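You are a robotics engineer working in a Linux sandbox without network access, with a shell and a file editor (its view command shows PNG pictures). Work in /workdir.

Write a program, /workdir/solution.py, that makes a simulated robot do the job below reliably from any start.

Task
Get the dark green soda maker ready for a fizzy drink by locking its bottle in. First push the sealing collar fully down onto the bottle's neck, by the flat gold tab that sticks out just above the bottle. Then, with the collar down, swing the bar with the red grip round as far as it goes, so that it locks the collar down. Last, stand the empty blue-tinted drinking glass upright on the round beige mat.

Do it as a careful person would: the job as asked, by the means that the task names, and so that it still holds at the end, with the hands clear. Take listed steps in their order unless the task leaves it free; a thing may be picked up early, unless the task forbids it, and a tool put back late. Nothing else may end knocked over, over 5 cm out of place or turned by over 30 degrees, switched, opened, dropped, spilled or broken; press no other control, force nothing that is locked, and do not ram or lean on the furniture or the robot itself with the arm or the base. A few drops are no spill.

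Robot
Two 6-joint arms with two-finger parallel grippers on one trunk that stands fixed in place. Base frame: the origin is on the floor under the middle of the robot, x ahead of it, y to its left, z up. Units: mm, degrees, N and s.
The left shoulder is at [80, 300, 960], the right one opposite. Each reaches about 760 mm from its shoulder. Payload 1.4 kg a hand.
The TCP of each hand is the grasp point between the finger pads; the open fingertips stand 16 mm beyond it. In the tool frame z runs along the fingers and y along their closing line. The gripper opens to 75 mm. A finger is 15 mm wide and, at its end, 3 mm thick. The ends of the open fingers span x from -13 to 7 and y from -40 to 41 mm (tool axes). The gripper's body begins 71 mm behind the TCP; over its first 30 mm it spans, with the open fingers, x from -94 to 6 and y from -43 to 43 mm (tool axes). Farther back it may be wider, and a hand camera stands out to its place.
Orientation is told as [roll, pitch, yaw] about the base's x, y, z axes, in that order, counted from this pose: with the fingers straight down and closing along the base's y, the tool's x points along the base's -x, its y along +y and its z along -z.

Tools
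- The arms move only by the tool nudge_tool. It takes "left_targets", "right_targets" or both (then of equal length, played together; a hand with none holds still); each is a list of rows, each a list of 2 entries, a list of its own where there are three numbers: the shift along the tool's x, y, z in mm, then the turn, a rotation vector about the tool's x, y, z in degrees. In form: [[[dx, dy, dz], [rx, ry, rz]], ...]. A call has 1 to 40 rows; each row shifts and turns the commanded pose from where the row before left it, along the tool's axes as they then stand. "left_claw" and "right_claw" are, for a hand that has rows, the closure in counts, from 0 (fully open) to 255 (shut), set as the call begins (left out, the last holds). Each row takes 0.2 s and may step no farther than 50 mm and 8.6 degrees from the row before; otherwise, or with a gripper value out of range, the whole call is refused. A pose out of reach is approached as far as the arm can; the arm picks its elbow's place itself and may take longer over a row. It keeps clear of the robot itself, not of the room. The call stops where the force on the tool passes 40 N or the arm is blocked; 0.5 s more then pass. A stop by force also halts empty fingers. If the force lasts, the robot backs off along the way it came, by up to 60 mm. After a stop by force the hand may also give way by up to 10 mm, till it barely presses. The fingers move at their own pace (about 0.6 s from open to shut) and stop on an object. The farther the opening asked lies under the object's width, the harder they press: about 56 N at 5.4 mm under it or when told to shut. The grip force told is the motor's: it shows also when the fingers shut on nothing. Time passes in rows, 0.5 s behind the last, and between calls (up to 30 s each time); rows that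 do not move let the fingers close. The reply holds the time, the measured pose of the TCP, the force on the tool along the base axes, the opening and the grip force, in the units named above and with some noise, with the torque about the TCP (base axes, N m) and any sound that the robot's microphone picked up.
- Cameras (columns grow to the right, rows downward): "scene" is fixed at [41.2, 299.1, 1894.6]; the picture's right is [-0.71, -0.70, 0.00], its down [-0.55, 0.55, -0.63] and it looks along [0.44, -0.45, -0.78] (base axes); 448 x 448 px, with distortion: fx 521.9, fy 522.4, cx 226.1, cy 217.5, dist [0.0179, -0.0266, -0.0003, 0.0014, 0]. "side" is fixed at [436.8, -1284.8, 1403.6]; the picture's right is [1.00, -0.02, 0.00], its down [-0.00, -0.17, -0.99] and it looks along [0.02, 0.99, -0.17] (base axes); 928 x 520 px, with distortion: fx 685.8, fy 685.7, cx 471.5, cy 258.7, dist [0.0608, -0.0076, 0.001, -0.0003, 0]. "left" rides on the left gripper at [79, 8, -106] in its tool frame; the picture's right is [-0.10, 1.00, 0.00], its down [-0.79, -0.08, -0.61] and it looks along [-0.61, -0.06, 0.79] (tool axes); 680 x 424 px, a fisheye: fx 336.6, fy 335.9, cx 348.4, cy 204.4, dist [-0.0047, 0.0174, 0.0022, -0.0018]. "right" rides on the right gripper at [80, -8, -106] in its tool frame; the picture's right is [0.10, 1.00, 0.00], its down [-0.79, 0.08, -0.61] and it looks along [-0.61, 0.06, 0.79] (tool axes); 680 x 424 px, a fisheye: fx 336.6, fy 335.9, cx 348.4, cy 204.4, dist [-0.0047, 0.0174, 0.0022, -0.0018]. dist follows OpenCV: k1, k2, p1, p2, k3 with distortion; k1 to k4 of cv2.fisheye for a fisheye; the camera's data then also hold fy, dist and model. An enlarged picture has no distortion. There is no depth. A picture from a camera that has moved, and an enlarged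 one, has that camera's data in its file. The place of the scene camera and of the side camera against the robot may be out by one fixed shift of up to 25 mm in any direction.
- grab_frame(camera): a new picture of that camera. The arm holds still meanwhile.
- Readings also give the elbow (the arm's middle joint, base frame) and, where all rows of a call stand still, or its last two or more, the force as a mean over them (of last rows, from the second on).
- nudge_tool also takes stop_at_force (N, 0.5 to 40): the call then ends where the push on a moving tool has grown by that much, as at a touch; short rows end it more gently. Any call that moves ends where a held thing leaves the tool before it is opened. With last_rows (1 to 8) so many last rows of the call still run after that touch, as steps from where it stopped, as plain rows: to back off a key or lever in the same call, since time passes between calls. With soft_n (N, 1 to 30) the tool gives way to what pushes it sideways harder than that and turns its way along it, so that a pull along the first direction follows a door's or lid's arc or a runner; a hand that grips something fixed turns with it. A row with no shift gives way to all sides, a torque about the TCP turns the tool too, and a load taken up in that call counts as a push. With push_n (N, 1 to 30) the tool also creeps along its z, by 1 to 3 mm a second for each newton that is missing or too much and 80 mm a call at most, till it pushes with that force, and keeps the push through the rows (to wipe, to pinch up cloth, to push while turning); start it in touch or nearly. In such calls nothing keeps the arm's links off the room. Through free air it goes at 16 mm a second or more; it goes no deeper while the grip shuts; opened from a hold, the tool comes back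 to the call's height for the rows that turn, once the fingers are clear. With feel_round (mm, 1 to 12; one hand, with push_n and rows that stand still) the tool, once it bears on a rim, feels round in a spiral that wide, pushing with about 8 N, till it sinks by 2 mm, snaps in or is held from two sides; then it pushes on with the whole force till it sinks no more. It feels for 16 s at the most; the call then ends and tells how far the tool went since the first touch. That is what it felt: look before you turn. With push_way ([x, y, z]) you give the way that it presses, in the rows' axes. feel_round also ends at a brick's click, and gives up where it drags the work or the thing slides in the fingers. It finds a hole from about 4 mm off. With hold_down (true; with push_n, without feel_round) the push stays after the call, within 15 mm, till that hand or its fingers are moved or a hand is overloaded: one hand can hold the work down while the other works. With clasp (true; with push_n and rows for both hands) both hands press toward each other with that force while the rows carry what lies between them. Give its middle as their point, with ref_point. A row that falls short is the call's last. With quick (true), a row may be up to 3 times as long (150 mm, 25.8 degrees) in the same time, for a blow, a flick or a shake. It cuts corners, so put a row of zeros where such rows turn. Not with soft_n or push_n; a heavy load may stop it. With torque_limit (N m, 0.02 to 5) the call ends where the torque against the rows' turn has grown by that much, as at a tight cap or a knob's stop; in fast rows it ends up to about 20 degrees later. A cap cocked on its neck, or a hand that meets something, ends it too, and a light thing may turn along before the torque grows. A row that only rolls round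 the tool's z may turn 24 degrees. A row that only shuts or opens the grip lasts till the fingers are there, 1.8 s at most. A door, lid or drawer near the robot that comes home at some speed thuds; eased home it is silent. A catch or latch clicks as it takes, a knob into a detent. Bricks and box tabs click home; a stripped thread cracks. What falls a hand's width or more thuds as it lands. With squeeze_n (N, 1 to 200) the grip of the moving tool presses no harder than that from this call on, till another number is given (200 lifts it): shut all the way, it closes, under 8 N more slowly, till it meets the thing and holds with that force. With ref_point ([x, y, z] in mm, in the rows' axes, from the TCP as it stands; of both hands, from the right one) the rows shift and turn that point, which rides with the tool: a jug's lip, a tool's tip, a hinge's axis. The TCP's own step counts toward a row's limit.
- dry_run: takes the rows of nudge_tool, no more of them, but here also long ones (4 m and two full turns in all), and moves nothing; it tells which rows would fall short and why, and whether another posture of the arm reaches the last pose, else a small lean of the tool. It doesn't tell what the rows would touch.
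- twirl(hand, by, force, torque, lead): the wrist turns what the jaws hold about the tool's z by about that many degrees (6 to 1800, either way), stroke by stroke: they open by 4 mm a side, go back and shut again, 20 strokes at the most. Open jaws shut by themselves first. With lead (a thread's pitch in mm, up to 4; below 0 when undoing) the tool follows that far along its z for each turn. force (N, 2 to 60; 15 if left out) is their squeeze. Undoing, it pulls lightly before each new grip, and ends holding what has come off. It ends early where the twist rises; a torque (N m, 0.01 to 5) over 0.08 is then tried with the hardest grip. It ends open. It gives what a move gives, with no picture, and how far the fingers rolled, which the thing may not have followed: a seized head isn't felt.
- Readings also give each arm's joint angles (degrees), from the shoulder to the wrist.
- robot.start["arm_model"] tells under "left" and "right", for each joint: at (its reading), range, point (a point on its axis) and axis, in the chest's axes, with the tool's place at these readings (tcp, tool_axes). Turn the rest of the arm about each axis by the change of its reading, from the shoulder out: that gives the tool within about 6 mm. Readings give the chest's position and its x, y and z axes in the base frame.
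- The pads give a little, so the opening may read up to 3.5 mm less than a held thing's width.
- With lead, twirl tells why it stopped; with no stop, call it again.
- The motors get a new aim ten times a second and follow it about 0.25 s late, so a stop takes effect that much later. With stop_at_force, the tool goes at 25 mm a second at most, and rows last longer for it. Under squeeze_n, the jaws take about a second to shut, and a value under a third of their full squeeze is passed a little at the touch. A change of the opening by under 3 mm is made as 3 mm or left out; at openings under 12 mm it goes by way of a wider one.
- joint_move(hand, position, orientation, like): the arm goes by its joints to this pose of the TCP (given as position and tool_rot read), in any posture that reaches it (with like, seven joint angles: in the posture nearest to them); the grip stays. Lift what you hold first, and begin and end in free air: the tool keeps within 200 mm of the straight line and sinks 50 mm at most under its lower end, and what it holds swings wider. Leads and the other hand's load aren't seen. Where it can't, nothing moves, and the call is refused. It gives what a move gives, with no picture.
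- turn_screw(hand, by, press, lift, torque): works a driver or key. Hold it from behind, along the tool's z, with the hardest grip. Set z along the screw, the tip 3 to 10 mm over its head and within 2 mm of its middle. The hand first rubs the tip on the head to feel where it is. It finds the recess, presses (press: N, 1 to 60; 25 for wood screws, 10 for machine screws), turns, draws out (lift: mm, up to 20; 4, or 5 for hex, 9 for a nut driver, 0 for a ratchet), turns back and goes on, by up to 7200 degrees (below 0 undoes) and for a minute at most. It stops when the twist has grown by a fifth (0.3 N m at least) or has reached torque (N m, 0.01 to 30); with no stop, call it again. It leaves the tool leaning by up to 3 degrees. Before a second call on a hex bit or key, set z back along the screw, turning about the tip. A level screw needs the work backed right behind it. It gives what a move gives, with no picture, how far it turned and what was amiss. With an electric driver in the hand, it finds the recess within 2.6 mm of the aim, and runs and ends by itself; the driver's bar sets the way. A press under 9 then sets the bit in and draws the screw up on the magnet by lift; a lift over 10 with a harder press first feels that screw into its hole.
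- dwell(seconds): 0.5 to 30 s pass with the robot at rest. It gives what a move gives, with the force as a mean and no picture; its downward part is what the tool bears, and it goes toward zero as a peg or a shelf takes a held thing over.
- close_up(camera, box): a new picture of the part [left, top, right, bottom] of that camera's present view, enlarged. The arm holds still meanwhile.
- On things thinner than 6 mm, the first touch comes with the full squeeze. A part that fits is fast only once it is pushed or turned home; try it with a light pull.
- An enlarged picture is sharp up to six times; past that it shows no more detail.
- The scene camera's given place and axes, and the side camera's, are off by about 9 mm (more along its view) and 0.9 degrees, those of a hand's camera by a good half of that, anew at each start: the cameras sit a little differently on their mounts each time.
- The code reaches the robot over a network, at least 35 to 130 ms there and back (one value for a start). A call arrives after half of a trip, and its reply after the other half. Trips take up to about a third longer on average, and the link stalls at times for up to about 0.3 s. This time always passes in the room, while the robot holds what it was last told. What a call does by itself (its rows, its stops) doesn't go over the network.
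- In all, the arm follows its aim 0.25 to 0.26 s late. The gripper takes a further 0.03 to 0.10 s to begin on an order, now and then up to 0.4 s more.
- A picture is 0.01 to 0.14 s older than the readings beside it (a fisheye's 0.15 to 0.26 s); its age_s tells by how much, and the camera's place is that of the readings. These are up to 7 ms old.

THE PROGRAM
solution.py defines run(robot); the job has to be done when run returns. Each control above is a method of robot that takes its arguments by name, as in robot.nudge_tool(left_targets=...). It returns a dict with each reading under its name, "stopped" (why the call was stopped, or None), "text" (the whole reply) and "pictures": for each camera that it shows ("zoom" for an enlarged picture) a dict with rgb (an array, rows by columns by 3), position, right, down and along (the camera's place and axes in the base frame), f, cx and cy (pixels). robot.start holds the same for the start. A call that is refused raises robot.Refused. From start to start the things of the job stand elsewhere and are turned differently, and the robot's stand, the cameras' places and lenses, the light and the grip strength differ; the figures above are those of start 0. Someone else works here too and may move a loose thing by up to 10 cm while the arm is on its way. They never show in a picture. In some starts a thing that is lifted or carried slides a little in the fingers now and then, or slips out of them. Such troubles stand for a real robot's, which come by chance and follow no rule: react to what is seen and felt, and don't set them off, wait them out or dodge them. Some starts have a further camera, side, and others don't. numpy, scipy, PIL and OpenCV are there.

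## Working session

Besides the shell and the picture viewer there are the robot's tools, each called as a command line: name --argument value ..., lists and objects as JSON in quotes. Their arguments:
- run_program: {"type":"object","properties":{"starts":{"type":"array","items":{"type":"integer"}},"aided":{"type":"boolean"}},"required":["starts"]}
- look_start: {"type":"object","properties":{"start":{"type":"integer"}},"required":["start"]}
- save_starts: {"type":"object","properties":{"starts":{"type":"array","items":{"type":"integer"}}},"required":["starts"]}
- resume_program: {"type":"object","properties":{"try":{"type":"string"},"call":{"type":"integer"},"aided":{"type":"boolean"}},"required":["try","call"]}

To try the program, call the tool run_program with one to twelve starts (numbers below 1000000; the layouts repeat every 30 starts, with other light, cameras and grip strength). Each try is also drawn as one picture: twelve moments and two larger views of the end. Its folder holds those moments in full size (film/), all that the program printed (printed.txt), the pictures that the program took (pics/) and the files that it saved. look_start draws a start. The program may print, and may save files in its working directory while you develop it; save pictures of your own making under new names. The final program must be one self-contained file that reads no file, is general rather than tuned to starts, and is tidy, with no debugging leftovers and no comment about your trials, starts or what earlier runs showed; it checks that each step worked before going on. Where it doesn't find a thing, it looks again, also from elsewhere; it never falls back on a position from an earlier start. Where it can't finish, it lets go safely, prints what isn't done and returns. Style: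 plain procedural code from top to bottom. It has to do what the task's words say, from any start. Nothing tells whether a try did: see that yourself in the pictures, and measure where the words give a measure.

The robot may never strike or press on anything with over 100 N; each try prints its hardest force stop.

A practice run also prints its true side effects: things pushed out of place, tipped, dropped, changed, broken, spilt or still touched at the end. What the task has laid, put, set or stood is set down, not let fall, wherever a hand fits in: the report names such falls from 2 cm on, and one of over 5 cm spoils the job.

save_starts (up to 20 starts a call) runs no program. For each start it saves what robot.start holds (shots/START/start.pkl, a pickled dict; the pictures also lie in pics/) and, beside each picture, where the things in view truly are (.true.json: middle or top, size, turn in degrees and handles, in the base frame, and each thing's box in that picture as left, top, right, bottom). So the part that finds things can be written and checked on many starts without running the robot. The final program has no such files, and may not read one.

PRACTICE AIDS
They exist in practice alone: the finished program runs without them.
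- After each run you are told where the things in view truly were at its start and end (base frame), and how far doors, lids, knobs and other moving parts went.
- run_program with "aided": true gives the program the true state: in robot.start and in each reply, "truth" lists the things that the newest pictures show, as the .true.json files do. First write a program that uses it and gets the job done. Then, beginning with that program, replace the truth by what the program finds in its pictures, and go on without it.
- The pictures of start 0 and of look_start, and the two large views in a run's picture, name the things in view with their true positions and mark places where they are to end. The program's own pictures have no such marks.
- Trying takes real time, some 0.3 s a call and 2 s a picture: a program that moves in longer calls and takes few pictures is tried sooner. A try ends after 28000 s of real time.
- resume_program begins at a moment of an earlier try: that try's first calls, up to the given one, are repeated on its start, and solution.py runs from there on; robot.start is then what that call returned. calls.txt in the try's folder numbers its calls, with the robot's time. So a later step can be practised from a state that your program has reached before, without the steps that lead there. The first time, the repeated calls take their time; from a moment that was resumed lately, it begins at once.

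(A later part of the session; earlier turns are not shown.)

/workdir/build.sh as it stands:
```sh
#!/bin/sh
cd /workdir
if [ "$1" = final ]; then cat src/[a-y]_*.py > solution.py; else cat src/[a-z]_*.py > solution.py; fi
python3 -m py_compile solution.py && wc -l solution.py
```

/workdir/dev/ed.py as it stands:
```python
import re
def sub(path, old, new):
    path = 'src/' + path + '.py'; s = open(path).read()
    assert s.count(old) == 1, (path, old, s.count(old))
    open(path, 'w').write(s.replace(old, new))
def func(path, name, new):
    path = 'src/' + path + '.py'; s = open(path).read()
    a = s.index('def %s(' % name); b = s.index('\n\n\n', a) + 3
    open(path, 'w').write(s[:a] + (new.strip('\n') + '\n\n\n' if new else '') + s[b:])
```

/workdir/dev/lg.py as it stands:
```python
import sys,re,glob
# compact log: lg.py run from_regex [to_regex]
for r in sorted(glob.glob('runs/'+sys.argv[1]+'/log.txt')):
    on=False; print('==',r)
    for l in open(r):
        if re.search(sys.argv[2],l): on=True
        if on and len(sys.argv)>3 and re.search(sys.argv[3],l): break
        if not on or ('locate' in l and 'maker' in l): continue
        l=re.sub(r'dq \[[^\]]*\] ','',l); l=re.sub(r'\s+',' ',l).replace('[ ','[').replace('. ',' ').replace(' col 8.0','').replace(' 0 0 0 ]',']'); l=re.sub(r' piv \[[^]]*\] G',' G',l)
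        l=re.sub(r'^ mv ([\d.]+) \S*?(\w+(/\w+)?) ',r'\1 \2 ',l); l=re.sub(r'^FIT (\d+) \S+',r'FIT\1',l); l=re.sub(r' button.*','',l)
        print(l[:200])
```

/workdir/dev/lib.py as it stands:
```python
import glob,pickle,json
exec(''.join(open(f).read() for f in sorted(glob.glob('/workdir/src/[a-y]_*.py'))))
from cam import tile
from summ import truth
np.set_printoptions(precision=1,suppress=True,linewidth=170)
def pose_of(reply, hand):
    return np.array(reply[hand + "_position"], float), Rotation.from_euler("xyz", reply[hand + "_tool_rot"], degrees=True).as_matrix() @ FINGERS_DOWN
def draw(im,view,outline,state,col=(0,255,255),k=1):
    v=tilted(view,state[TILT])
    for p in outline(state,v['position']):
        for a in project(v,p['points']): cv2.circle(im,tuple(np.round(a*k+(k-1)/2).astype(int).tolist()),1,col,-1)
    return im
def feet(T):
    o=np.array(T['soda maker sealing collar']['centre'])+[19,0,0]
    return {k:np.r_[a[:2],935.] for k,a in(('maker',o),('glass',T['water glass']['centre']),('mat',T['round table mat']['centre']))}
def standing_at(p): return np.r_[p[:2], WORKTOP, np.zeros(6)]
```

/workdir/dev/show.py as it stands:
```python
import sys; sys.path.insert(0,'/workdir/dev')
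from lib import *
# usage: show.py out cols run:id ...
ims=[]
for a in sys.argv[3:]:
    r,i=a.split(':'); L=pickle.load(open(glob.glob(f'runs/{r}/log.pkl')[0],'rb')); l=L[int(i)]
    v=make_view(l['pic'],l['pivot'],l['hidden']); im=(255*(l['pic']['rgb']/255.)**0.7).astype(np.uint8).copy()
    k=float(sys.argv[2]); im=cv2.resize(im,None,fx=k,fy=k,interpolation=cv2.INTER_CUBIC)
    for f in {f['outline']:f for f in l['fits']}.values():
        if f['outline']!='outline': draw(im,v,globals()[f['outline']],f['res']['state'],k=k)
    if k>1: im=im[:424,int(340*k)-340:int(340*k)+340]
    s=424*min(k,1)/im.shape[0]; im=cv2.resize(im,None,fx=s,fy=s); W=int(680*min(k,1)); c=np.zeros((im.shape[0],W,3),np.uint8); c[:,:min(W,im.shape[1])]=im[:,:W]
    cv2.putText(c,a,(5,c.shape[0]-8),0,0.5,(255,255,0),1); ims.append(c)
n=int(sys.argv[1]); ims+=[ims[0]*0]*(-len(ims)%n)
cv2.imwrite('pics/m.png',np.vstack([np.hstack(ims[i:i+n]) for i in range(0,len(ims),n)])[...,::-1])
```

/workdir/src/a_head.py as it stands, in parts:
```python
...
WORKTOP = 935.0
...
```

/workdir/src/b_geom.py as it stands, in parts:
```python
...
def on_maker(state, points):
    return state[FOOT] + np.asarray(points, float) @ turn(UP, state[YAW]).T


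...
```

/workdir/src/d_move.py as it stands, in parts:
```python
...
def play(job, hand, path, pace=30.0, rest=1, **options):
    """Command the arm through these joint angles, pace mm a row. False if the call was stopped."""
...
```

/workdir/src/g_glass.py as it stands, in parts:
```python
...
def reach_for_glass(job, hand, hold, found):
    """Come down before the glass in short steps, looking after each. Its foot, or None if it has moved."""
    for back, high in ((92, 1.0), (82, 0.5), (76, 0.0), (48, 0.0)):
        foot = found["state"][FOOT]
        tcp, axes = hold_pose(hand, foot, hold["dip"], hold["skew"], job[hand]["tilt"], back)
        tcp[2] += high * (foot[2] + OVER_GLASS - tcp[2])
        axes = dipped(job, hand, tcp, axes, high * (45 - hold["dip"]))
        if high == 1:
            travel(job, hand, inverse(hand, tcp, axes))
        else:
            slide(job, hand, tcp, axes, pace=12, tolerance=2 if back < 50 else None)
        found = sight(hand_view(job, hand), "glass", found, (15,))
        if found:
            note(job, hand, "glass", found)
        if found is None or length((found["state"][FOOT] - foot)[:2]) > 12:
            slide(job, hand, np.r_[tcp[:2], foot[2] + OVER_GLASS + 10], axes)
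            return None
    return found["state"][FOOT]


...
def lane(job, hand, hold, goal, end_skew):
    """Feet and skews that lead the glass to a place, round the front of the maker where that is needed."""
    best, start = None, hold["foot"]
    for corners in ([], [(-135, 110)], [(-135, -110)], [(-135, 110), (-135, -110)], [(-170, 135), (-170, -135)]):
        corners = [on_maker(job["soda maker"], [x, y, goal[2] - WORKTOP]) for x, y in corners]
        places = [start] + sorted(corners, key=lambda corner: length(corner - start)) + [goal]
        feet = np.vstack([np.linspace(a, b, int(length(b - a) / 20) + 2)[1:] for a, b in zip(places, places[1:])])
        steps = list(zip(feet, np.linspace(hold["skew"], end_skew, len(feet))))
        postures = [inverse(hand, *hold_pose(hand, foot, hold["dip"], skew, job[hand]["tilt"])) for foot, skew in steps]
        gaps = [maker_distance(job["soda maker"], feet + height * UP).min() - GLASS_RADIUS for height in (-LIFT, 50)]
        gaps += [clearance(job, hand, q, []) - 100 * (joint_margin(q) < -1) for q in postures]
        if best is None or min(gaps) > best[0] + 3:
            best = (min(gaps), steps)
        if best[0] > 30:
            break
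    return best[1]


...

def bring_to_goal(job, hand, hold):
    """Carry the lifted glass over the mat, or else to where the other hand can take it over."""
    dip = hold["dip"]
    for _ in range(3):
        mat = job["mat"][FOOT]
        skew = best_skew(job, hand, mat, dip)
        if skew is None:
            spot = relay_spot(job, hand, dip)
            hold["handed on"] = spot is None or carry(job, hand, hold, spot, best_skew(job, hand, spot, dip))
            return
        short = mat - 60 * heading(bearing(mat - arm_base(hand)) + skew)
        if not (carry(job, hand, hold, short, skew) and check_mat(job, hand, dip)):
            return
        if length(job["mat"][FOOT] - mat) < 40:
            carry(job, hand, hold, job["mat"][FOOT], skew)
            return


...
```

```bash
cd /workdir && cat > dev/g.sh <<'EOF'
#!/bin/sh
python3 dev/lg.py "$@" | sed 's/ F \[[^]]*\]//; s/reach_for_glass/reach/; s/bring_to_goal/bring/; s/ w 7[45]\..//; s/rim //; s/ bottom//; s/ walls//' | cut -c1-120
EOF
chmod +x dev/g.sh; dev/g.sh 025_start175 sight_glass | grep -v "settle\|^FIT.*maker\|let_go\|reach/slide\|take_glass/slide" | head -120
```

```text
== runs/025_start175/log.txt
97.9 sight_glass/travel l [632.8 58.4 1097.8] G [766 27.] t0 z935.0 
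FIT24 glass [774.1 15.2 963.6 2.2 7.1 -1.4] q 0.88 79/100 100/100 91/100 
99.4 reach/travel l [682.2 44.9 1112.1] G [766 27.] t0 z935.0 
FIT25 glass [773.2 13.8 970.5 2.1 6.7 -1.8] q 1.00 100/100 0/0 79/79 
FIT26 glass [771.8 14.4 970 2.9 8.3 -1.7] q 0.93 91/100 0/0 75/79 
FIT27 glass [756.6 19.3 974.2 2.8 7 -1.9] q 0.86 81/100 0/0 87/91 
107.6 sight_glass/travel l [637.3 61.8 1080.6] G [766 27.] t0 z935.0 
FIT28 glass [774.4 13.2 966.6 1.6 6.6 -1.8] q 0.97 97/100 100/100 91/100 
109.2 reach/travel l [688.4 45.7 1116.5] G [766 27.] t0 z935.0 
FIT29 glass [775.2 12.8 973.2 1.5 6.1 -1.9] q 1.00 100/100 0/0 70/70 
FIT30 glass [773.4 13.3 971.8 2.3 7.2 -1.9] q 0.98 97/100 0/0 75/75 
FIT31 glass [759.6 17 976.5 2.7 6.5 -2.4] q 0.83 77/100 0/0 91/95 
117.7 sight_glass/travel l [639.3 58.6 1082.4] G [766 27.] t0 z935.0 
FIT32 glass [775 12 966.9 1.6 6.3 -2.2] q 0.98 95/100 100/100 100/100 
119.4 reach/travel l [688.8 42.8 1119.3] G [766 27.] t0 z935.0 
FIT33 glass [773.7 11.5 972.1 2.1 6.4 -2.5] q 1.00 100/100 0/0 62/62 
FIT34 glass [771.4 12.8 971.8 2.7 8 -2.5] q 0.94 93/100 0/0 75/79 
FIT35 glass [757.7 17.9 975.8 2.9 6.8 -2.8] q 0.87 79/95 0/0 87/91 
127.8 sight_glass/travel l [637.2 60 1083.8] G [766 27.] t0 z935.0 
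FIT36 glass [775.1 10.8 967.8 1.5 6.1 -2.6] q 0.96 97/100 100/100 87/100 
129.5 reach/travel l [686.1 42.3 1117.1] G [766 27.] t0 z935.0 
FIT37 glass [773.7 11.2 971.7 2 6.3 -2.6] q 0.98 100/100 0/0 66/70 
FIT38 glass [771.4 12.7 971.2 2.6 7.9 -2.6] q 0.96 93/100 0/0 79/79 
FIT39 glass [757.3 17.8 975.5 2.8 6.7 -3.1] q 0.84 72/95 0/0 91/91 
137.8 sight_glass/travel l [637.8 60.2 1080.3] G [766 27.] t0 z935.0 
FIT40 glass [774.7 11.4 967.1 1.8 6.4 -2.8] q 0.99 97/100 100/100 100/100 
139.2 reach/travel l [685.4 42.1 1113.8] G [766 27.] t0 z935.0 
FIT41 glass [775.4 11.4 972.4 1.8 6 -2.7] q 0.99 100/100 0/0 75/79 
FIT42 glass [773.4 12.2 971.9 2.4 7 -2.8] q 1.00 100/100 0/0 70/70 
FIT43 glass [759.8 16.1 976.8 2.8 6.2 -3.2] q 0.79 68/97 0/0 91/95 
147.7 sight_glass/travel l [640.3 59 1081.7] G [766 27.] t0 z935.0 
FIT44 glass [775.4 10.2 967.6 1.8 6.3 -3] q 0.99 100/100 100/100 95/100 
149.4 reach/travel l [684.7 41.2 1119.6] G [766 27.] t0 z935.0 
FIT45 glass [773.8 9.7 971.9 2.1 6.1 -3.3] q 0.98 100/100 0/0 58/62 
FIT46 glass [771.7 11.6 971.1 2.6 7.8 -3.3] q 0.96 95/100 0/0 75/79 
FIT47 glass [757.9 16.3 975.7 3.1 6.5 -3.7] q 0.74 68/97 0/0 70/87 
159.6 draw_in/travel l [286.7 334.3 1138.7] G [766 27.] t0 z935.0 
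FIT50 mat_o [562.6 -371.1 939.4 0 0 0] q 1.00 mat 100/100 
FIT51 glass [764.4 22.1 925.6 0 0 -0] q 0.79 100/100 91/100 25/100 
164.7 sight_glass/travel l [634.3 62.4 1094.8] G [766 27.] t0 z935.0 
FIT52 glass [771.7 7.4 963.8 2.1 7 -3.4] q 0.88 79/100 100/100 91/100 
166.2 reach/travel l [683.7 39.1 1116.1] G [766 27.] t0 z935.0 
FIT53 glass [774.4 12.5 972.2 2 6.3 -2] q 0.98 100/100 0/0 66/70 
FIT54 glass [772.5 16.2 971.2 2.4 7.6 -2] q 0.94 91/100 0/0 70/70 
FIT55 glass [758.6 18.9 975.6 2.7 6.7 -2.5] q 0.79 70/100 0/0 91/95 
174.4 sight_glass/travel l [637.5 60.5 1084.1] G [766 27.] t0 z935.0 
FIT56 glass [774.5 12.3 967.5 1.6 6.3 -2.2] q 0.97 97/100 100/100 91/100 
176.1 reach/travel l [685.9 43.1 1117.3] G [766 27.] t0 z935.0 
FIT57 glass [773.5 11.6 971.7 2.1 6.4 -2.5] q 0.98 100/100 0/0 62/66 
FIT58 glass [771.9 12.8 970.9 2.6 7.9 -2.5] q 0.97 97/100 0/0 75/79 
FIT59 glass [756.6 15.5 975.6 2.9 6.8 -3.2] q 0.81 72/97 0/0 91/95 
184.3 sight_glass/travel l [636 56.8 1084.6] G [766 27.] t0 z935.0 
FIT60 glass [774.3 10 967.4 1.7 6.1 -3] q 0.99 97/100 100/100 100/100 
186.0 reach/travel l [685.3 41.1 1119.5] G [766 27.] t0 z935.0 
FIT61 glass [774.2 10.7 972.1 2 6.1 -2.9] q 0.97 100/100 0/0 54/62 
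FIT62 glass [772.5 12.5 971.4 2.5 7.7 -2.8] q 0.97 95/100 0/0 79/79 
FIT63 glass [758.1 16.8 976 2.7 6.7 -3.3] q 0.84 72/93 0/0 91/95 
194.5 sight_glass/travel l [637.1 57.3 1082.4] G [766 27.] t0 z935.0 
FIT64 glass [773.3 10.3 967.2 1.8 6.5 -2.9] q 0.99 97/100 100/100 100/100 
195.9 reach/travel l [685 41.4 1120.8] G [766 27.] t0 z935.0 
FIT65 glass [774.4 10.1 975 1.7 5.8 -2.8] q 0.97 95/100 0/0 70/70 
FIT66 glass [772.4 10.6 973.9 2.1 6.4 -2.9] q 0.76 66/100 0/0 79/79 
FIT67 glass [763.5 15.4 978.2 2.9 5.7 -3.1] q 0.74 68/93 0/0 70/95 
FIT68 glass [761.1 19.9 974.8 2.9 6.2 -2.4] q 0.80 75/100 0/0 62/66 
209.6 take_glass/grip l [758.6 19.7 1068.5] w 72.3 G [768 26.] t0 z935.0 
212.4 move_glass/slide l [750.2 18.5 1076 ] w 72.3 G [759 25.] t2 z938.0 
FIT69 glass [756.6 19.5 1000 3.3 7.9 -2.4] q 0.90 62/66 0/0 58/70 
219.3 bring/carry l [622.3 -26.1 1111.2] w 57.7 G [649 -26.] t0 z935.0 ['stopped in row 16 (left hand): the held thing l
221.4 set_down/slide l [621.6 -25.5 1110.1] w 0.0 G [649 -26.] t0 z935.0 
223.6 set_down/slide l [620.8 -25.7 1086.6] w 0.0 G [649 -26.] t0 z935.0 
228.8 back_out/slide l [548 13.3 1076.7] G [649 -26.] t0 z935.0 
237.2 sight_glass/travel l [508.8 44 1096.1] G [649 -26.] t0 z935.0 
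FIT70 glass [652.6 -47.6 951.7 2.5 7 -1.8] q 0.83 77/100 100/100 79/100 
238.9 reach/travel l [571.8 2.4 1104.5] G [649 -26.] t0 z935.0 
FIT71 glass [654.5 -44.2 959.8 2.8 6.9 -1] q 0.79 72/100 70/75 79/100 
FIT72 glass [647.2 -40.6 963.8 2.9 6.6 -1.2] q 0.86 83/100 91/91 79/100 
FIT73 glass [640.7 -37 968.7 3 6.5 -1.2] q 0.74 58/100 87/100 91/100 
FIT74 glass [639 -36.7 967.7 2.8 6.2 -1.2] q 0.74 66/100 16/16 83/100 
252.7 take_glass/grip l [639.6 -36.6 1048.2] w 72.3 G [652 -27.] t0 z935.0 
255.2 move_glass/slide l [632.7 -32.8 1064.2] w 72.3 G [646 -24.] t0 z947.0 
FIT75 glass [636.4 -34.3 993.1 3.8 6.1 -1.1] q 0.79 56/68 54/54 37/66 
259.3 bring/carry l [496.3 -25.7 1071.3] w 72.3 G [514 -14.] t1 z956.0 
FIT76 glass [499.9 -28 991.2 4.4 5.4 -1.2] q 0.79 47/66 50/54 54/66 
261.7 bring/carry l [493.5 -157.8 1083.6] w 72.3 G [514 -146.] t1 z969.0 
FIT77 glass [497.1 -161.7 1005.2 5.5 4.7 -1.2] q 0.79 45/68 50/58 66/66 
264.8 bring/carry l [496.6 -256.7 1086.7] w 72.3 G [505 -244.] t1 z968.0 
FIT78 glass [499.4 -260.8 1007.8 6.1 5.1 -1.1] q 0.77 47/66 41/58 62/66 
266.1 bring/carry l [481.6 -272.8 1066.6] w 72.3 G [488 -259.] t1 z945.0 
FIT79 glass [483 -276.1 986.1 5.3 4.3 -1.2] q 0.79 45/64 50/58 58/66 
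267.3 bring/carry l [497.2 -260.9 1064.2] w 72.3 G [502 -248.] t1 z943.0 
FIT80 glass [499.3 -263.9 984.8 5 4.4 -1.2] q 0.80 52/66 41/54 58/66 
270.3 bring/carry l [500.9 -163.1 1068.1] w 72.3 G [518 -152.] t1 z952.0 
FIT81 glass [503.6 -166.9 988.1 5.3 4.9 -1.2] q 0.85 54/64 45/54 58/66 
272.2 set_down/slide l [501.1 -163.7 1054.5] w 72.3 G [519 -154.] t1 z939.0 
273.9 set_down/slide l [499.5 -162.3 1048.1] w 72.3 G [517 -151.] t1 z935.0 
278.8 back_out/slide l [442.2 -105.6 1063.2] G [517 -151.] t0 z935.0 
283.0 draw_in/travel l [289.2 339.2 1141.2] G [517 -151.] t0 z935.0 
285.8 view_maker/travel r [498.2 -189.5 1211.4] G [517 -151.] t0 z935.0 
288.2 sight_glass/travel r [401.6 -193.2 1092.3] G [517 -151.] t0 z935.0 
FIT83 glass [525.9 -150.5 921.7 3.5 -3.7 0.2] q 0.94 100/100 100/100 75/100 
289.4 reach/travel r [437.4 -179.3 1062.6] G [496 -184.] t0 z935.0 
FIT84 glass [525.3 -152.7 922.7 3.5 -3.5 -0.2] q 0.92 95/100 100/100 75/100 
FIT85 glass [525.3 -149.2 919.8 3.6 -4.5 0.3] q 0.11 20/100 4/100 0/100 
294.7 sight_glass/travel r [404.9 -190.7 1085.4] G [489 -195.] t0 z935.0 
FIT86 glass [499.2 -193.3 921.9 3.4 -3.7 2.5] q 0.92 100/100 75/75 70/100 
295.9 reach/travel r [413.7 -212.4 1065.2] G [489 -195.] t0 z935.0 
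FIT87 glass [498 -194.3 922.9 3.3 -3.7 2] q 0.98 97/100 100/100 95/100 
FIT88 glass [497.8 -192.5 923 3.4 -3.9 2.1] q 0.97 93/100 100/100 100/100 
FIT89 glass [497.7 -192.7 922.6 3.3 -3.9 2.2] q 0.94 89/100 95/100 100/100 
FIT90 glass [498.6 -195.6 922.8 3.4 -3.9 1.2] q 0.92 77/91 100/100 75/75 
311.8 take_glass/grip r [499.8 -195 988.6] w 68.1 G [489 -194.] t0 z935.0 
313.6 move_glass/slide r [493.4 -196.8 1004.8] w 68.1 G [483 -196.] t1 z950.0 
FIT91 glass [487.8 -195.1 950.9 3.7 -3.9 1.3] q 0.96 35/37 100/100 41/45 
315.9 bring/carry r [502.3 -248.1 1011.9] w 67.6 G [491 -246.] t0 z958.0 
316.7 carry/sits_well r [502.3 -248 1011.8] w 67.6 G [491 -246.] t0 z958.0 
FIT92 glass [499.9 -247.3 946.5 3.2 -3.9 1.2] q 0.83 22/37 100/100 41/50 
318.4 bring/carry r [508.8 -281.7 1011 ] w 66.6 G [496 -280.] t6 z953.0 
319.2 carry/sits_well r [508.8 -281.7 1011 ] w 66.6 G [496 -280.] t6 z953.0 
FIT93 glass [503.1 -280.8 946.9 2.1 -0.2 1.1] q 0.84 18/31 100/100 37/45 
```

```bash
cd /workdir && dev/g.sh 025_start51 sight_glass | tail -32
```

```text
172.2 take_glass/slide r [381.3 -134.7 1016 ] G [416 -125.] t0 z935.0 
173.2 slide/settle r [383.8 -132.3 1020.2] G [416 -125.] t0 z935.0 
175.4 take_glass/slide r [415.1 -116.9 1017.5] G [416 -125.] t0 z935.0 
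177.5 take_glass/grip r [416.3 -117.6 1018.7] w 69.5 G [416 -125.] t0 z935.0 
179.5 move_glass/slide r [409.6 -120.9 1042.4] w 69.5 G [409 -128.] t1 z957.0 
FIT48 glass [409.9 -119.9 975.9 0.8 4 -1.6] q 0.85 29/35 91/100 37/50 
180.8 bring/carry r [404.4 -153.3 1050.8] w 69.5 G [404 -158.] t1 z966.0 
FIT49 glass [405 -152.2 984.1 0.2 5.2 -1.5] q 0.89 33/37 95/100 37/50 
182.1 bring/carry r [393.1 -187.8 1049.4] w 69.5 G [392 -191.] t1 z965.0 
FIT50 glass [393.2 -187.1 982.7 1 4.7 -1.6] q 0.83 25/35 95/100 37/50 
183.3 bring/carry r [384.4 -223.6 1050.3] w 69.5 G [384 -225.] t1 z966.0 
FIT51 glass [384.8 -223.6 984.2 1.1 4.5 -1.5] q 0.83 25/35 95/100 37/50 
184.6 bring/carry r [375.2 -260 1051 ] w 69.5 G [375 -260.] t1 z967.0 
FIT52 glass [375.6 -260 984.8 1.8 4.5 -1.5] q 0.89 27/37 100/100 45/50 
185.7 bring/carry r [372.2 -278.6 1052.2] w 69.5 G [372 -278.] t1 z968.0 
FIT53 glass [372.8 -277.4 985.9 2.5 4.5 -1.5] q 0.80 25/37 95/100 33/50 
186.9 bring/check_mat r [373.4 -278.6 1061 ] w 69.5 G [371 -280.] t4 z976.0 
FIT54 mat_o [414.6 -287.8 959.5 1.1 4 -1.4] q 0.76 mat 31/36 
188.2 bring/check_mat r [369.2 -279.7 1048.2] w 69.5 G [369 -279.] t0 z965.0 
189.4 bring/carry r [396.8 -285 1045.9] w 69.5 G [396 -285.] t0 z963.0 
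FIT55 glass [397 -283.5 979.7 2.6 3.6 -1.6] q 0.78 25/35 91/100 33/54 
190.4 bring/carry r [410.8 -286.2 1044.4] w 69.5 G [410 -285.] t0 z961.0 
FIT56 glass [411.7 -285.3 977.6 2.4 3.6 -1.5] q 0.91 31/35 95/100 41/50 
192.5 set_down/slide r [411.5 -285.7 1028.7] w 69.5 G [412 -285.] t0 z945.0 
194.1 set_down/slide r [409.5 -285.5 1022.6] w 69.5 G [409 -285.] t0 z940.0 
195.1 set_down/let_go r [409.5 -284.6 1022.4] w 69.5 G [409 -285.] t0 z940.0 
196.4 let_go/grip r [409.5 -284.6 1022.5] G [409 -285.] t0 z940.0 
199.2 back_out/slide r [338.3 -286.9 1064.3] G [409 -285.] t0 z940.0 
201.4 sight_glass/travel r [282.7 -291.3 1094 ] G [409 -285.] t0 z940.0 
FIT57 glass [416 -286.1 947.2 2.1 3.9 -2.5] q 1.00 100/100 100/100 100/100 
FIT58 mat_o [435 -281.4 939.4 1.7 4.8 -3.1] q 0.93 mat 38/38 
202.9 draw_in/travel r [287.4 -338.7 1138.4] G [409 -285.] t0 z940.0 
```

```bash
cd /workdir && rm -f pics/m.png; grep "mat_o" runs/025_start145/log.txt | cut -c1-140; id=$(grep "sight_mat.*mat_o" runs/025_start145/log.txt | head -1 | cut -d' ' -f2); python3 dev/show.py 2 0.8 025_start51:54 025_start145:$id; cat > dev/t19.py <<'EOF'
import sys,re,glob
for g in sys.argv[1:]:
  for r in sorted(glob.glob('runs/'+g+'/log.txt')):
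    zs=[(m[1],int(float(m[2]))-935) for l in open(r) if 'carry ' in l or 'check_mat ' in l for m in [re.search(r' ([lr]) \[.* z([\d.]+)',l)] if m and l.startswith(' mv')]
    print(r.split('/')[1],' '.join(str(z) for h,z in zs))
EOF
python3 dev/t19.py '025*' '024*'
```

```text
FIT 20 find/search_fixed/locate mat_o [ 582.7 -365.1  943.3   -0.     0.     0.     0.     0.     0. ] q 0.94 mat 93/98
FIT 31 find/search_fixed/locate mat_o [ 572.4 -363.4  943.     0.     0.    -0.     0.     0.     0. ] q 0.99 mat 91/93
FIT 47 t/sight_mat/sight/locate mat_o [ 593.  -355.   945.8    3.     0.9   -1.5    0.     0.     0. ] q 0.50 mat 20/23
FIT 47 t/sight_mat/sight/locate mat_o [ 593.8 -353.3  946.     3.5    0.3   -1.2    0.     0.     0. ] q 0.53 mat 22/25
FIT 48 _mat/search_fixed/locate mat_o [ 569.7 -364.4  945.9    0.     0.     0.     0.     0.     0. ] q 1.00 mat 43/43
FIT 52 s/sight_mat/sight/locate mat_o [ 576.9 -359.7  924.9    1.6   -4.1   -1.9    0.     0.     0. ] q 0.98 mat 62/63
025_start145 30 37 39 38 38 37 37 35 34 37
025_start175 0 21 34 33 10 8 17 23 18 18 18 25 16 19 19
025_start51 23 29 29 31 30 31 32 33 41 30 28 26
025_start58 0 21 24 27 29 29 37 13 28 30
025_start63 20 30 27 28 15 21 13 24 28 27 27 30 29 33 28 27 27
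025_start67 14 29 28 25 25 27 26 34 23 29 29
025_start97 17 29 30 -1 21 28 27 25 37 24 28 28
024_start145 
024_start32 26 30 29 33 27 37 20 33 36
024_start33 25 36 27 32 29 31 34 15 30 31
024_start34 28 26 31 26 27 31 31 32 33 43 23 31 33
024_start35 26 26 27 27 27 34 25 27 30
024_start67 
```

View /workdir/pics/m.png

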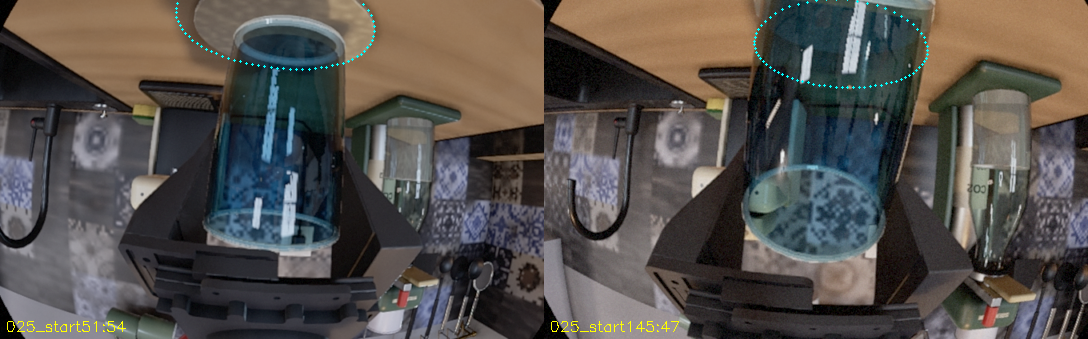

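```bash
cd /workdir && dev/g.sh 025_start58 take_glass/grip sight_glass | head -20;  dev/g.sh 025_start97 'take_glass/grip r' sight_glass | head -14; grep "held thing" runs/025*/log.txt | grep -v squeeze | sed 's/dq.*w / w /' | cut -c1-260
```

```text
== runs/025_start58/log.txt
125.4 take_glass/grip l [668.7 192.4 1015 ] w 68.4 G [671 195.] t1 z935.0 
127.8 move_glass/slide l [659.7 192.7 1029.3] w 68.4 G [662 196.] t2 z946.0 
128.8 slide/settle l [659.4 192.9 1044.2] w 68.4 G [662 195.] t1 z962.0 
FIT34 glass [663.1 192.6 973.6 -0.5 1.3 -0.7] q 0.93 43/45 83/83 45/58 
132.1 bring/carry l [527.4 189.6 1046.2] w 70.3 G [538 190.] t0 z935.0 
132.9 carry/sits_well l [527.5 189.6 1046.1] w 70.3 G [538 190.] t0 z935.0 
FIT35 glass [527.8 186.9 969.2 -1.5 1.3 -0.7] q 0.34 8/62 20/66 50/62 
FIT35 glass [562.4 185.1 947.2 -0.7 1.2 -0.7] q 0.65 66/85 0/54 70/87 
134.2 set_down/slide l [526.6 189.8 1046.1] w 70.3 G [537 190.] t0 z935.0 
135.8 set_down/slide l [525.4 189.4 1045.7] w 70.3 G [536 190.] t1 z935.0 
136.7 set_down/let_go l [525.3 189.3 1045.6] w 70.3 G [536 190.] t1 z935.0 
138.1 let_go/grip l [525.2 189.1 1045.6] G [535 190.] t0 z935.0 
140.9 back_out/slide l [455.1 202.7 1085.4] G [535 190.] t0 z935.0 
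== runs/025_start97/log.txt
170.2 take_glass/grip r [505.2 -138 1018.9] w 69.6 G [507 -144.] t0 z935.0 
172.4 move_glass/slide r [497.4 -141.6 1041.3] w 69.6 G [498 -147.] t1 z955.0 
FIT39 glass [497.2 -141.5 972.7 -1.9 4.1 0.3] q 0.86 35/37 70/70 33/58 
174.1 bring/carry r [511.2 -210 1059.3] w 70.4 G [513 -205.] t7 z934.0 
174.9 carry/sits_well r [511.2 -210 1059.3] w 70.4 G [513 -205.] t7 z934.0 
FIT40 glass [521.2 -198.6 988.6 -1.5 3.7 0.2] q 0.42 25/72 20/87 58/75 
FIT40 glass [517.4 -208 955.7 -8.5 5.3 0.3] q 0.76 54/66 0/20 75/87 
176.6 set_down/slide r [510.4 -210.1 1060.6] w 70.4 G [510 -208.] t7 z935.0 
178.2 set_down/slide r [509.6 -210.7 1058 ] w 70.4 G [508 -208.] t7 z932.0 
179.2 set_down/let_go r [509.5 -210.6 1058.1] w 70.4 G [508 -208.] t7 z932.0 
180.6 let_go/grip r [509.5 -210.5 1058 ] G [507 -207.] t6 z933.0 
183.4 back_out/slide r [443.1 -222.7 1104.1] G [502 -202.] t0 z935.0 
runs/025_start175/log.txt: mv 219.3 lass/bring_to_goal/carry l [ 622.3  -26.1 1111.2]  w the measured one']
```

```bash
cd /workdir && python3 - <<'EOF'
exec(open('dev/ed.py').read())
sub('g_glass','((92, 1.0), (82, 0.5), (76, 0.0), (48, 0.0))','((88, 1.0), (80, 0.7), (78, 0.35), (76, 0.0), (48, 0.0))')
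sub('g_glass','- foot)[:2]) > 12:','- foot)[:2]) > 18:')
sub('g_glass','''        bring_to_goal(job, hand, hold)
    job["glass"]''','''        bring_to_goal(job, hand, hold)
    play(job, hand, [])  # fingers that have lost the glass take a moment to shut
    job["glass"]''')
sub('g_glass','''    for corners in ([], [(-135, 110)], [(-135, -110)], [(-135, 110), (-135, -110)], [(-170, 135), (-170, -135)]):
        corners = [on_maker(job["soda maker"], [x, y, goal[2] - WORKTOP]) for x, y in corners]
''','''    detours = [[on_maker(job["soda maker"], [x, side * y, goal[2] - WORKTOP]) for side in sides]
               for x, y in ((-135, 110), (-170, 135)) for sides in ([1], [-1], [1, -1])]
    for corners in [[]] + detours:
''')
EOF
python3 dev/t10.py glass 6; echo; python3 dev/t10.py mat 4; ./build.sh
```

```text
7 [110. 138.] [775, 766] NOHAND
7 [126. 154.] [784, 787] NOHAND
7 [128. 147.] [788, 786] NOHAND
25 [122. 107.] [799, 766] NOHAND
25 [116. 106.] [794, 760] NOHAND

1290 solution.py
```

run_program --starts '[175,39,40,41,42,43,45,46,47,49,50,52]' --aided true

```text
start 175: the program ran to its end; ended at 242 s after 192 calls; force stops 0; side effects: none; picture: runs/026_start175/film.png
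truly, at the start (base frame, mm): soda maker sealing collar middle [661.0, -150.0, 1187.0], slid to 0.3 (shut 0.0, open 8.0); soda maker lock bar middle [674.0, -209.0, 1194.0], turned to 0.0 degrees (shut 0.0, open 40.0); water glass middle [766.0, 27.0, 988.0], turned 34.0 degrees; round table mat middle [575.0, -357.0, 937.0], turned -59.0 degrees; front ring plus button middle [523.0, 267.0, 941.0], slid to -0.0 (shut 0.0, open 2.0); back ring minus button middle [523.0, 177.0, 941.0], slid to -0.0 (shut 0.0, open 2.0); front ring minus button middle [523.0, 327.0, 941.0], slid to -0.0 (shut 0.0, open 2.0); front ring switch middle [522.0, 359.0, 944.0], turned to -8.0 degrees (shut -8.0, open 8.0); back ring plus button middle [523.0, 117.0, 941.0], slid to -0.0 (shut 0.0, open 2.0); back ring switch middle [522.0, 85.0, 944.0], turned to -8.0 degrees (shut -8.0, open 8.0); cutlery drawer middle [583.0, 190.0, 756.0], slid to 0.0 (shut 0.0, open 377.0); soda bottle middle [680.0, -150.0, 1062.0], turned -90.0 degrees; pan cupboard door middle [438.0, -330.0, 493.0], turned to 0.0 degrees (shut 0.0, open 90.0); tea towel drawer middle [599.0, 190.0, 560.0], slid to 0.0 (shut 0.0, open 377.0)
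truly, at the end (base frame, mm): soda maker sealing collar middle [661.0, -150.0, 1179.0], slid to 8.0 (shut 0.0, open 8.0); soda maker lock bar middle [660.0, -172.0, 1194.0], turned to 40.0 degrees (shut 0.0, open 40.0); water glass middle [568.0, -359.0, 992.0], turned -17.0 degrees; round table mat middle [575.0, -357.0, 937.0], turned -59.0 degrees; front ring switch middle [522.0, 359.0, 944.0], turned to -8.0 degrees (shut -8.0, open 8.0); front ring minus button middle [523.0, 327.0, 941.0], slid to -0.0 (shut 0.0, open 2.0); front ring plus button middle [523.0, 267.0, 941.0], slid to -0.0 (shut 0.0, open 2.0); back ring minus button middle [523.0, 177.0, 941.0], slid to -0.0 (shut 0.0, open 2.0); back ring plus button middle [523.0, 117.0, 941.0], slid to -0.0 (shut 0.0, open 2.0); back ring switch middle [522.0, 85.0, 944.0], turned to -8.0 degrees (shut -8.0, open 8.0)
truly, parts that move: soda maker sealing collar slides from 0 (shut) to 8 (open) mm: 0.3 at the start, 0.3 to 8 on the way, 8 at the end; soda maker lock bar turns from 0 (shut) to 40 (open) degrees: 0 at the start, 0 to 40 on the way, 40 at the end; front ring plus button slides from 0 (shut) to 2 (open) mm: -0 at the start, -0 to -0 on the way, -0 at the end; back ring minus button slides from 0 (shut) to 2 (open) mm: -0 at the start, -0 to -0 on the way, -0 at the end; front ring minus button slides from 0 (shut) to 2 (open) mm: -0 at the start, -0 to -0 on the way, -0 at the end; front ring switch turns from -8 (shut) to 8 (open) degrees: -8 at the start, -8 to -8 on the way, -8 at the end; back ring plus button slides from 0 (shut) to 2 (open) mm: -0 at the start, -0 to -0 on the way, -0 at the end; back ring switch turns from -8 (shut) to 8 (open) degrees: -8 at the start, -8 to -8 on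 the way, -8 at the end
The bottle is locked in and the glass stands on the mat.

start 39: the program ran to its end; ended at 175 s after 127 calls; force stops 0; side effects: none; picture: runs/026_start39/film.png
truly, at the start (base frame, mm): soda maker sealing collar middle [611.0, 100.0, 1187.0], slid to 0.3 (shut 0.0, open 8.0); soda maker lock bar middle [624.0, 41.0, 1194.0], turned to 0.0 degrees (shut 0.0, open 40.0); water glass middle [511.0, 191.0, 988.0], turned -7.0 degrees; round table mat middle [596.0, -64.0, 937.0], turned -6.0 degrees; back ring switch middle [472.0, 335.0, 944.0], turned to -8.0 degrees (shut -8.0, open 8.0); back ring plus button middle [473.0, 367.0, 941.0], slid to -0.0 (shut 0.0, open 2.0); back ring minus button middle [473.0, 427.0, 941.0], slid to -0.0 (shut 0.0, open 2.0); front ring plus button middle [473.0, 517.0, 941.0], slid to -0.0 (shut 0.0, open 2.0); front ring minus button middle [473.0, 577.0, 941.0], slid to -0.0 (shut 0.0, open 2.0); front ring switch middle [472.0, 609.0, 944.0], turned to -8.0 degrees (shut -8.0, open 8.0); soda bottle middle [630.0, 100.0, 1062.0], turned -90.0 degrees; cutlery drawer middle [533.0, 440.0, 756.0], slid to 0.0 (shut 0.0, open 377.0); soda maker middle [673.0, 100.0, 1092.0], turned -90.0 degrees; soda maker gas button middle [640.0, 100.0, 1253.0], slid to -0.0 (shut 0.0, open 2.0)
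truly, at the end (base frame, mm): soda maker sealing collar middle [611.0, 101.0, 1179.0], slid to 8.0 (shut 0.0, open 8.0); soda maker lock bar middle [610.0, 79.0, 1194.0], turned to 40.0 degrees (shut 0.0, open 40.0); water glass middle [596.0, -64.0, 992.0], turned -34.0 degrees; round table mat middle [596.0, -64.0, 937.0], turned -6.0 degrees; back ring switch middle [472.0, 335.0, 944.0], turned to -8.0 degrees (shut -8.0, open 8.0); back ring plus button middle [473.0, 367.0, 941.0], slid to -0.0 (shut 0.0, open 2.0); back ring minus button middle [473.0, 427.0, 941.0], slid to -0.0 (shut 0.0, open 2.0); front ring plus button middle [473.0, 517.0, 941.0], slid to -0.0 (shut 0.0, open 2.0); front ring minus button middle [473.0, 577.0, 941.0], slid to -0.0 (shut 0.0, open 2.0); front ring switch middle [472.0, 609.0, 944.0], turned to -8.0 degrees (shut -8.0, open 8.0); soda bottle middle [630.0, 101.0, 1062.0], turned -90.0 degrees; coffee capsule lid middle [709.0, -250.0, 1161.0], turned to -0.0 degrees (shut 0.0, open 92.0); soda maker gas button middle [640.0, 101.0, 1254.0], slid to -0.0 (shut 0.0, open 2.0)
truly, parts that move: soda maker sealing collar slides from 0 (shut) to 8 (open) mm: 0.3 at the start, 0.3 to 8 on the way, 8 at the end; soda maker lock bar turns from 0 (shut) to 40 (open) degrees: 0 at the start, 0 to 40 on the way, 40 at the end; back ring switch turns from -8 (shut) to 8 (open) degrees: -8 at the start, -8 to -8 on the way, -8 at the end; back ring plus button slides from 0 (shut) to 2 (open) mm: -0 at the start, -0 to -0 on the way, -0 at the end; back ring minus button slides from 0 (shut) to 2 (open) mm: -0 at the start, -0 to -0 on the way, -0 at the end; front ring plus button slides from 0 (shut) to 2 (open) mm: -0 at the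 start, -0 to -0 on the way, -0 at the end; front ring minus button slides from 0 (shut) to 2 (open) mm: -0 at the start, -0 to -0 on the way, -0 at the end; front ring switch turns from -8 (shut) to 8 (open) degrees: -8 at the start, -8 to -8 on the way, -8 at the end
The bottle is locked in and the glass stands on the mat.

start 40: the program ran to its end; ended at 175 s after 124 calls; force stops 0; side effects: none; picture: runs/026_start40/film.png
truly, at the start (base frame, mm): soda maker sealing collar middle [611.0, 100.0, 1187.0], slid to 0.3 (shut 0.0, open 8.0); soda maker lock bar middle [624.0, 41.0, 1194.0], turned to 0.0 degrees (shut 0.0, open 40.0); water glass middle [542.0, 220.0, 988.0], turned 104.0 degrees; round table mat middle [493.0, -125.0, 937.0], turned -13.0 degrees; back ring switch middle [472.0, 335.0, 944.0], turned to -8.0 degrees (shut -8.0, open 8.0); back ring plus button middle [473.0, 367.0, 941.0], slid to -0.0 (shut 0.0, open 2.0); back ring minus button middle [473.0, 427.0, 941.0], slid to -0.0 (shut 0.0, open 2.0); front ring plus button middle [473.0, 517.0, 941.0], slid to -0.0 (shut 0.0, open 2.0); front ring minus button middle [473.0, 577.0, 941.0], slid to -0.0 (shut 0.0, open 2.0); front ring switch middle [472.0, 609.0, 944.0], turned to -8.0 degrees (shut -8.0, open 8.0); soda bottle middle [630.0, 100.0, 1062.0], turned -90.0 degrees; cutlery drawer middle [533.0, 440.0, 756.0], slid to 0.0 (shut 0.0, open 377.0); soda maker middle [673.0, 100.0, 1092.0], turned -90.0 degrees; soda maker gas button middle [640.0, 100.0, 1253.0], slid to -0.0 (shut 0.0, open 2.0)
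truly, at the end (base frame, mm): soda maker sealing collar middle [611.0, 103.0, 1179.0], slid to 8.0 (shut 0.0, open 8.0); soda maker lock bar middle [609.0, 81.0, 1194.0], turned to 40.0 degrees (shut 0.0, open 40.0); water glass middle [489.0, -121.0, 992.0], turned 68.0 degrees; round table mat middle [493.0, -125.0, 937.0], turned -13.0 degrees; back ring switch middle [472.0, 335.0, 944.0], turned to -8.0 degrees (shut -8.0, open 8.0); back ring plus button middle [473.0, 367.0, 941.0], slid to -0.0 (shut 0.0, open 2.0); back ring minus button middle [473.0, 427.0, 941.0], slid to -0.0 (shut 0.0, open 2.0); front ring plus button middle [473.0, 517.0, 941.0], slid to -0.0 (shut 0.0, open 2.0); front ring minus button middle [473.0, 577.0, 941.0], slid to -0.0 (shut 0.0, open 2.0); front ring switch middle [472.0, 609.0, 944.0], turned to -8.0 degrees (shut -8.0, open 8.0); soda bottle middle [630.0, 102.0, 1062.0], turned -93.0 degrees; coffee capsule lid middle [709.0, -250.0, 1161.0], turned to -0.0 degrees (shut 0.0, open 92.0); soda maker gas button middle [640.0, 102.0, 1254.0], slid to -0.0 (shut 0.0, open 2.0)
truly, parts that move: soda maker sealing collar slides from 0 (shut) to 8 (open) mm: 0.3 at the start, 0.3 to 8 on the way, 8 at the end; soda maker lock bar turns from 0 (shut) to 40 (open) degrees: 0 at the start, 0 to 40 on the way, 40 at the end; back ring switch turns from -8 (shut) to 8 (open) degrees: -8 at the start, -8 to -8 on the way, -8 at the end; back ring plus button slides from 0 (shut) to 2 (open) mm: -0 at the start, -0 to -0 on the way, -0 at the end; back ring minus button slides from 0 (shut) to 2 (open) mm: -0 at the start, -0 to -0 on the way, -0 at the end; front ring plus button slides from 0 (shut) to 2 (open) mm: -0 at the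 start, -0 to -0 on the way, -0 at the end; front ring minus button slides from 0 (shut) to 2 (open) mm: -0 at the start, -0 to -0 on the way, -0 at the end; front ring switch turns from -8 (shut) to 8 (open) degrees: -8 at the start, -8 to -8 on the way, -8 at the end
The bottle is locked in and the glass stands on the mat.

start 41: the program ran to its end; ended at 172 s after 122 calls; force stops 0; side effects: none; picture: runs/026_start41/film.png
truly, at the start (base frame, mm): soda maker sealing collar middle [561.0, 150.0, 1187.0], slid to 0.3 (shut 0.0, open 8.0); soda maker lock bar middle [574.0, 91.0, 1194.0], turned to 0.0 degrees (shut 0.0, open 40.0); water glass middle [611.0, 305.0, 988.0], turned -110.0 degrees; round table mat middle [508.0, -27.0, 937.0], turned -82.0 degrees; back ring switch middle [422.0, 385.0, 944.0], turned to -8.0 degrees (shut -8.0, open 8.0); back ring plus button middle [423.0, 417.0, 941.0], slid to -0.0 (shut 0.0, open 2.0); back ring minus button middle [423.0, 477.0, 941.0], slid to -0.0 (shut 0.0, open 2.0); front ring plus button middle [423.0, 567.0, 941.0], slid to -0.0 (shut 0.0, open 2.0); soda bottle middle [580.0, 150.0, 1062.0], turned -90.0 degrees; front ring minus button middle [423.0, 627.0, 941.0], slid to -0.0 (shut 0.0, open 2.0); cutlery drawer middle [483.0, 490.0, 756.0], slid to 0.0 (shut 0.0, open 377.0); soda maker middle [623.0, 150.0, 1092.0], turned -90.0 degrees; front ring switch middle [422.0, 659.0, 944.0], turned to -8.0 degrees (shut -8.0, open 8.0); soda maker gas button middle [590.0, 150.0, 1253.0], slid to -0.0 (shut 0.0, open 2.0)
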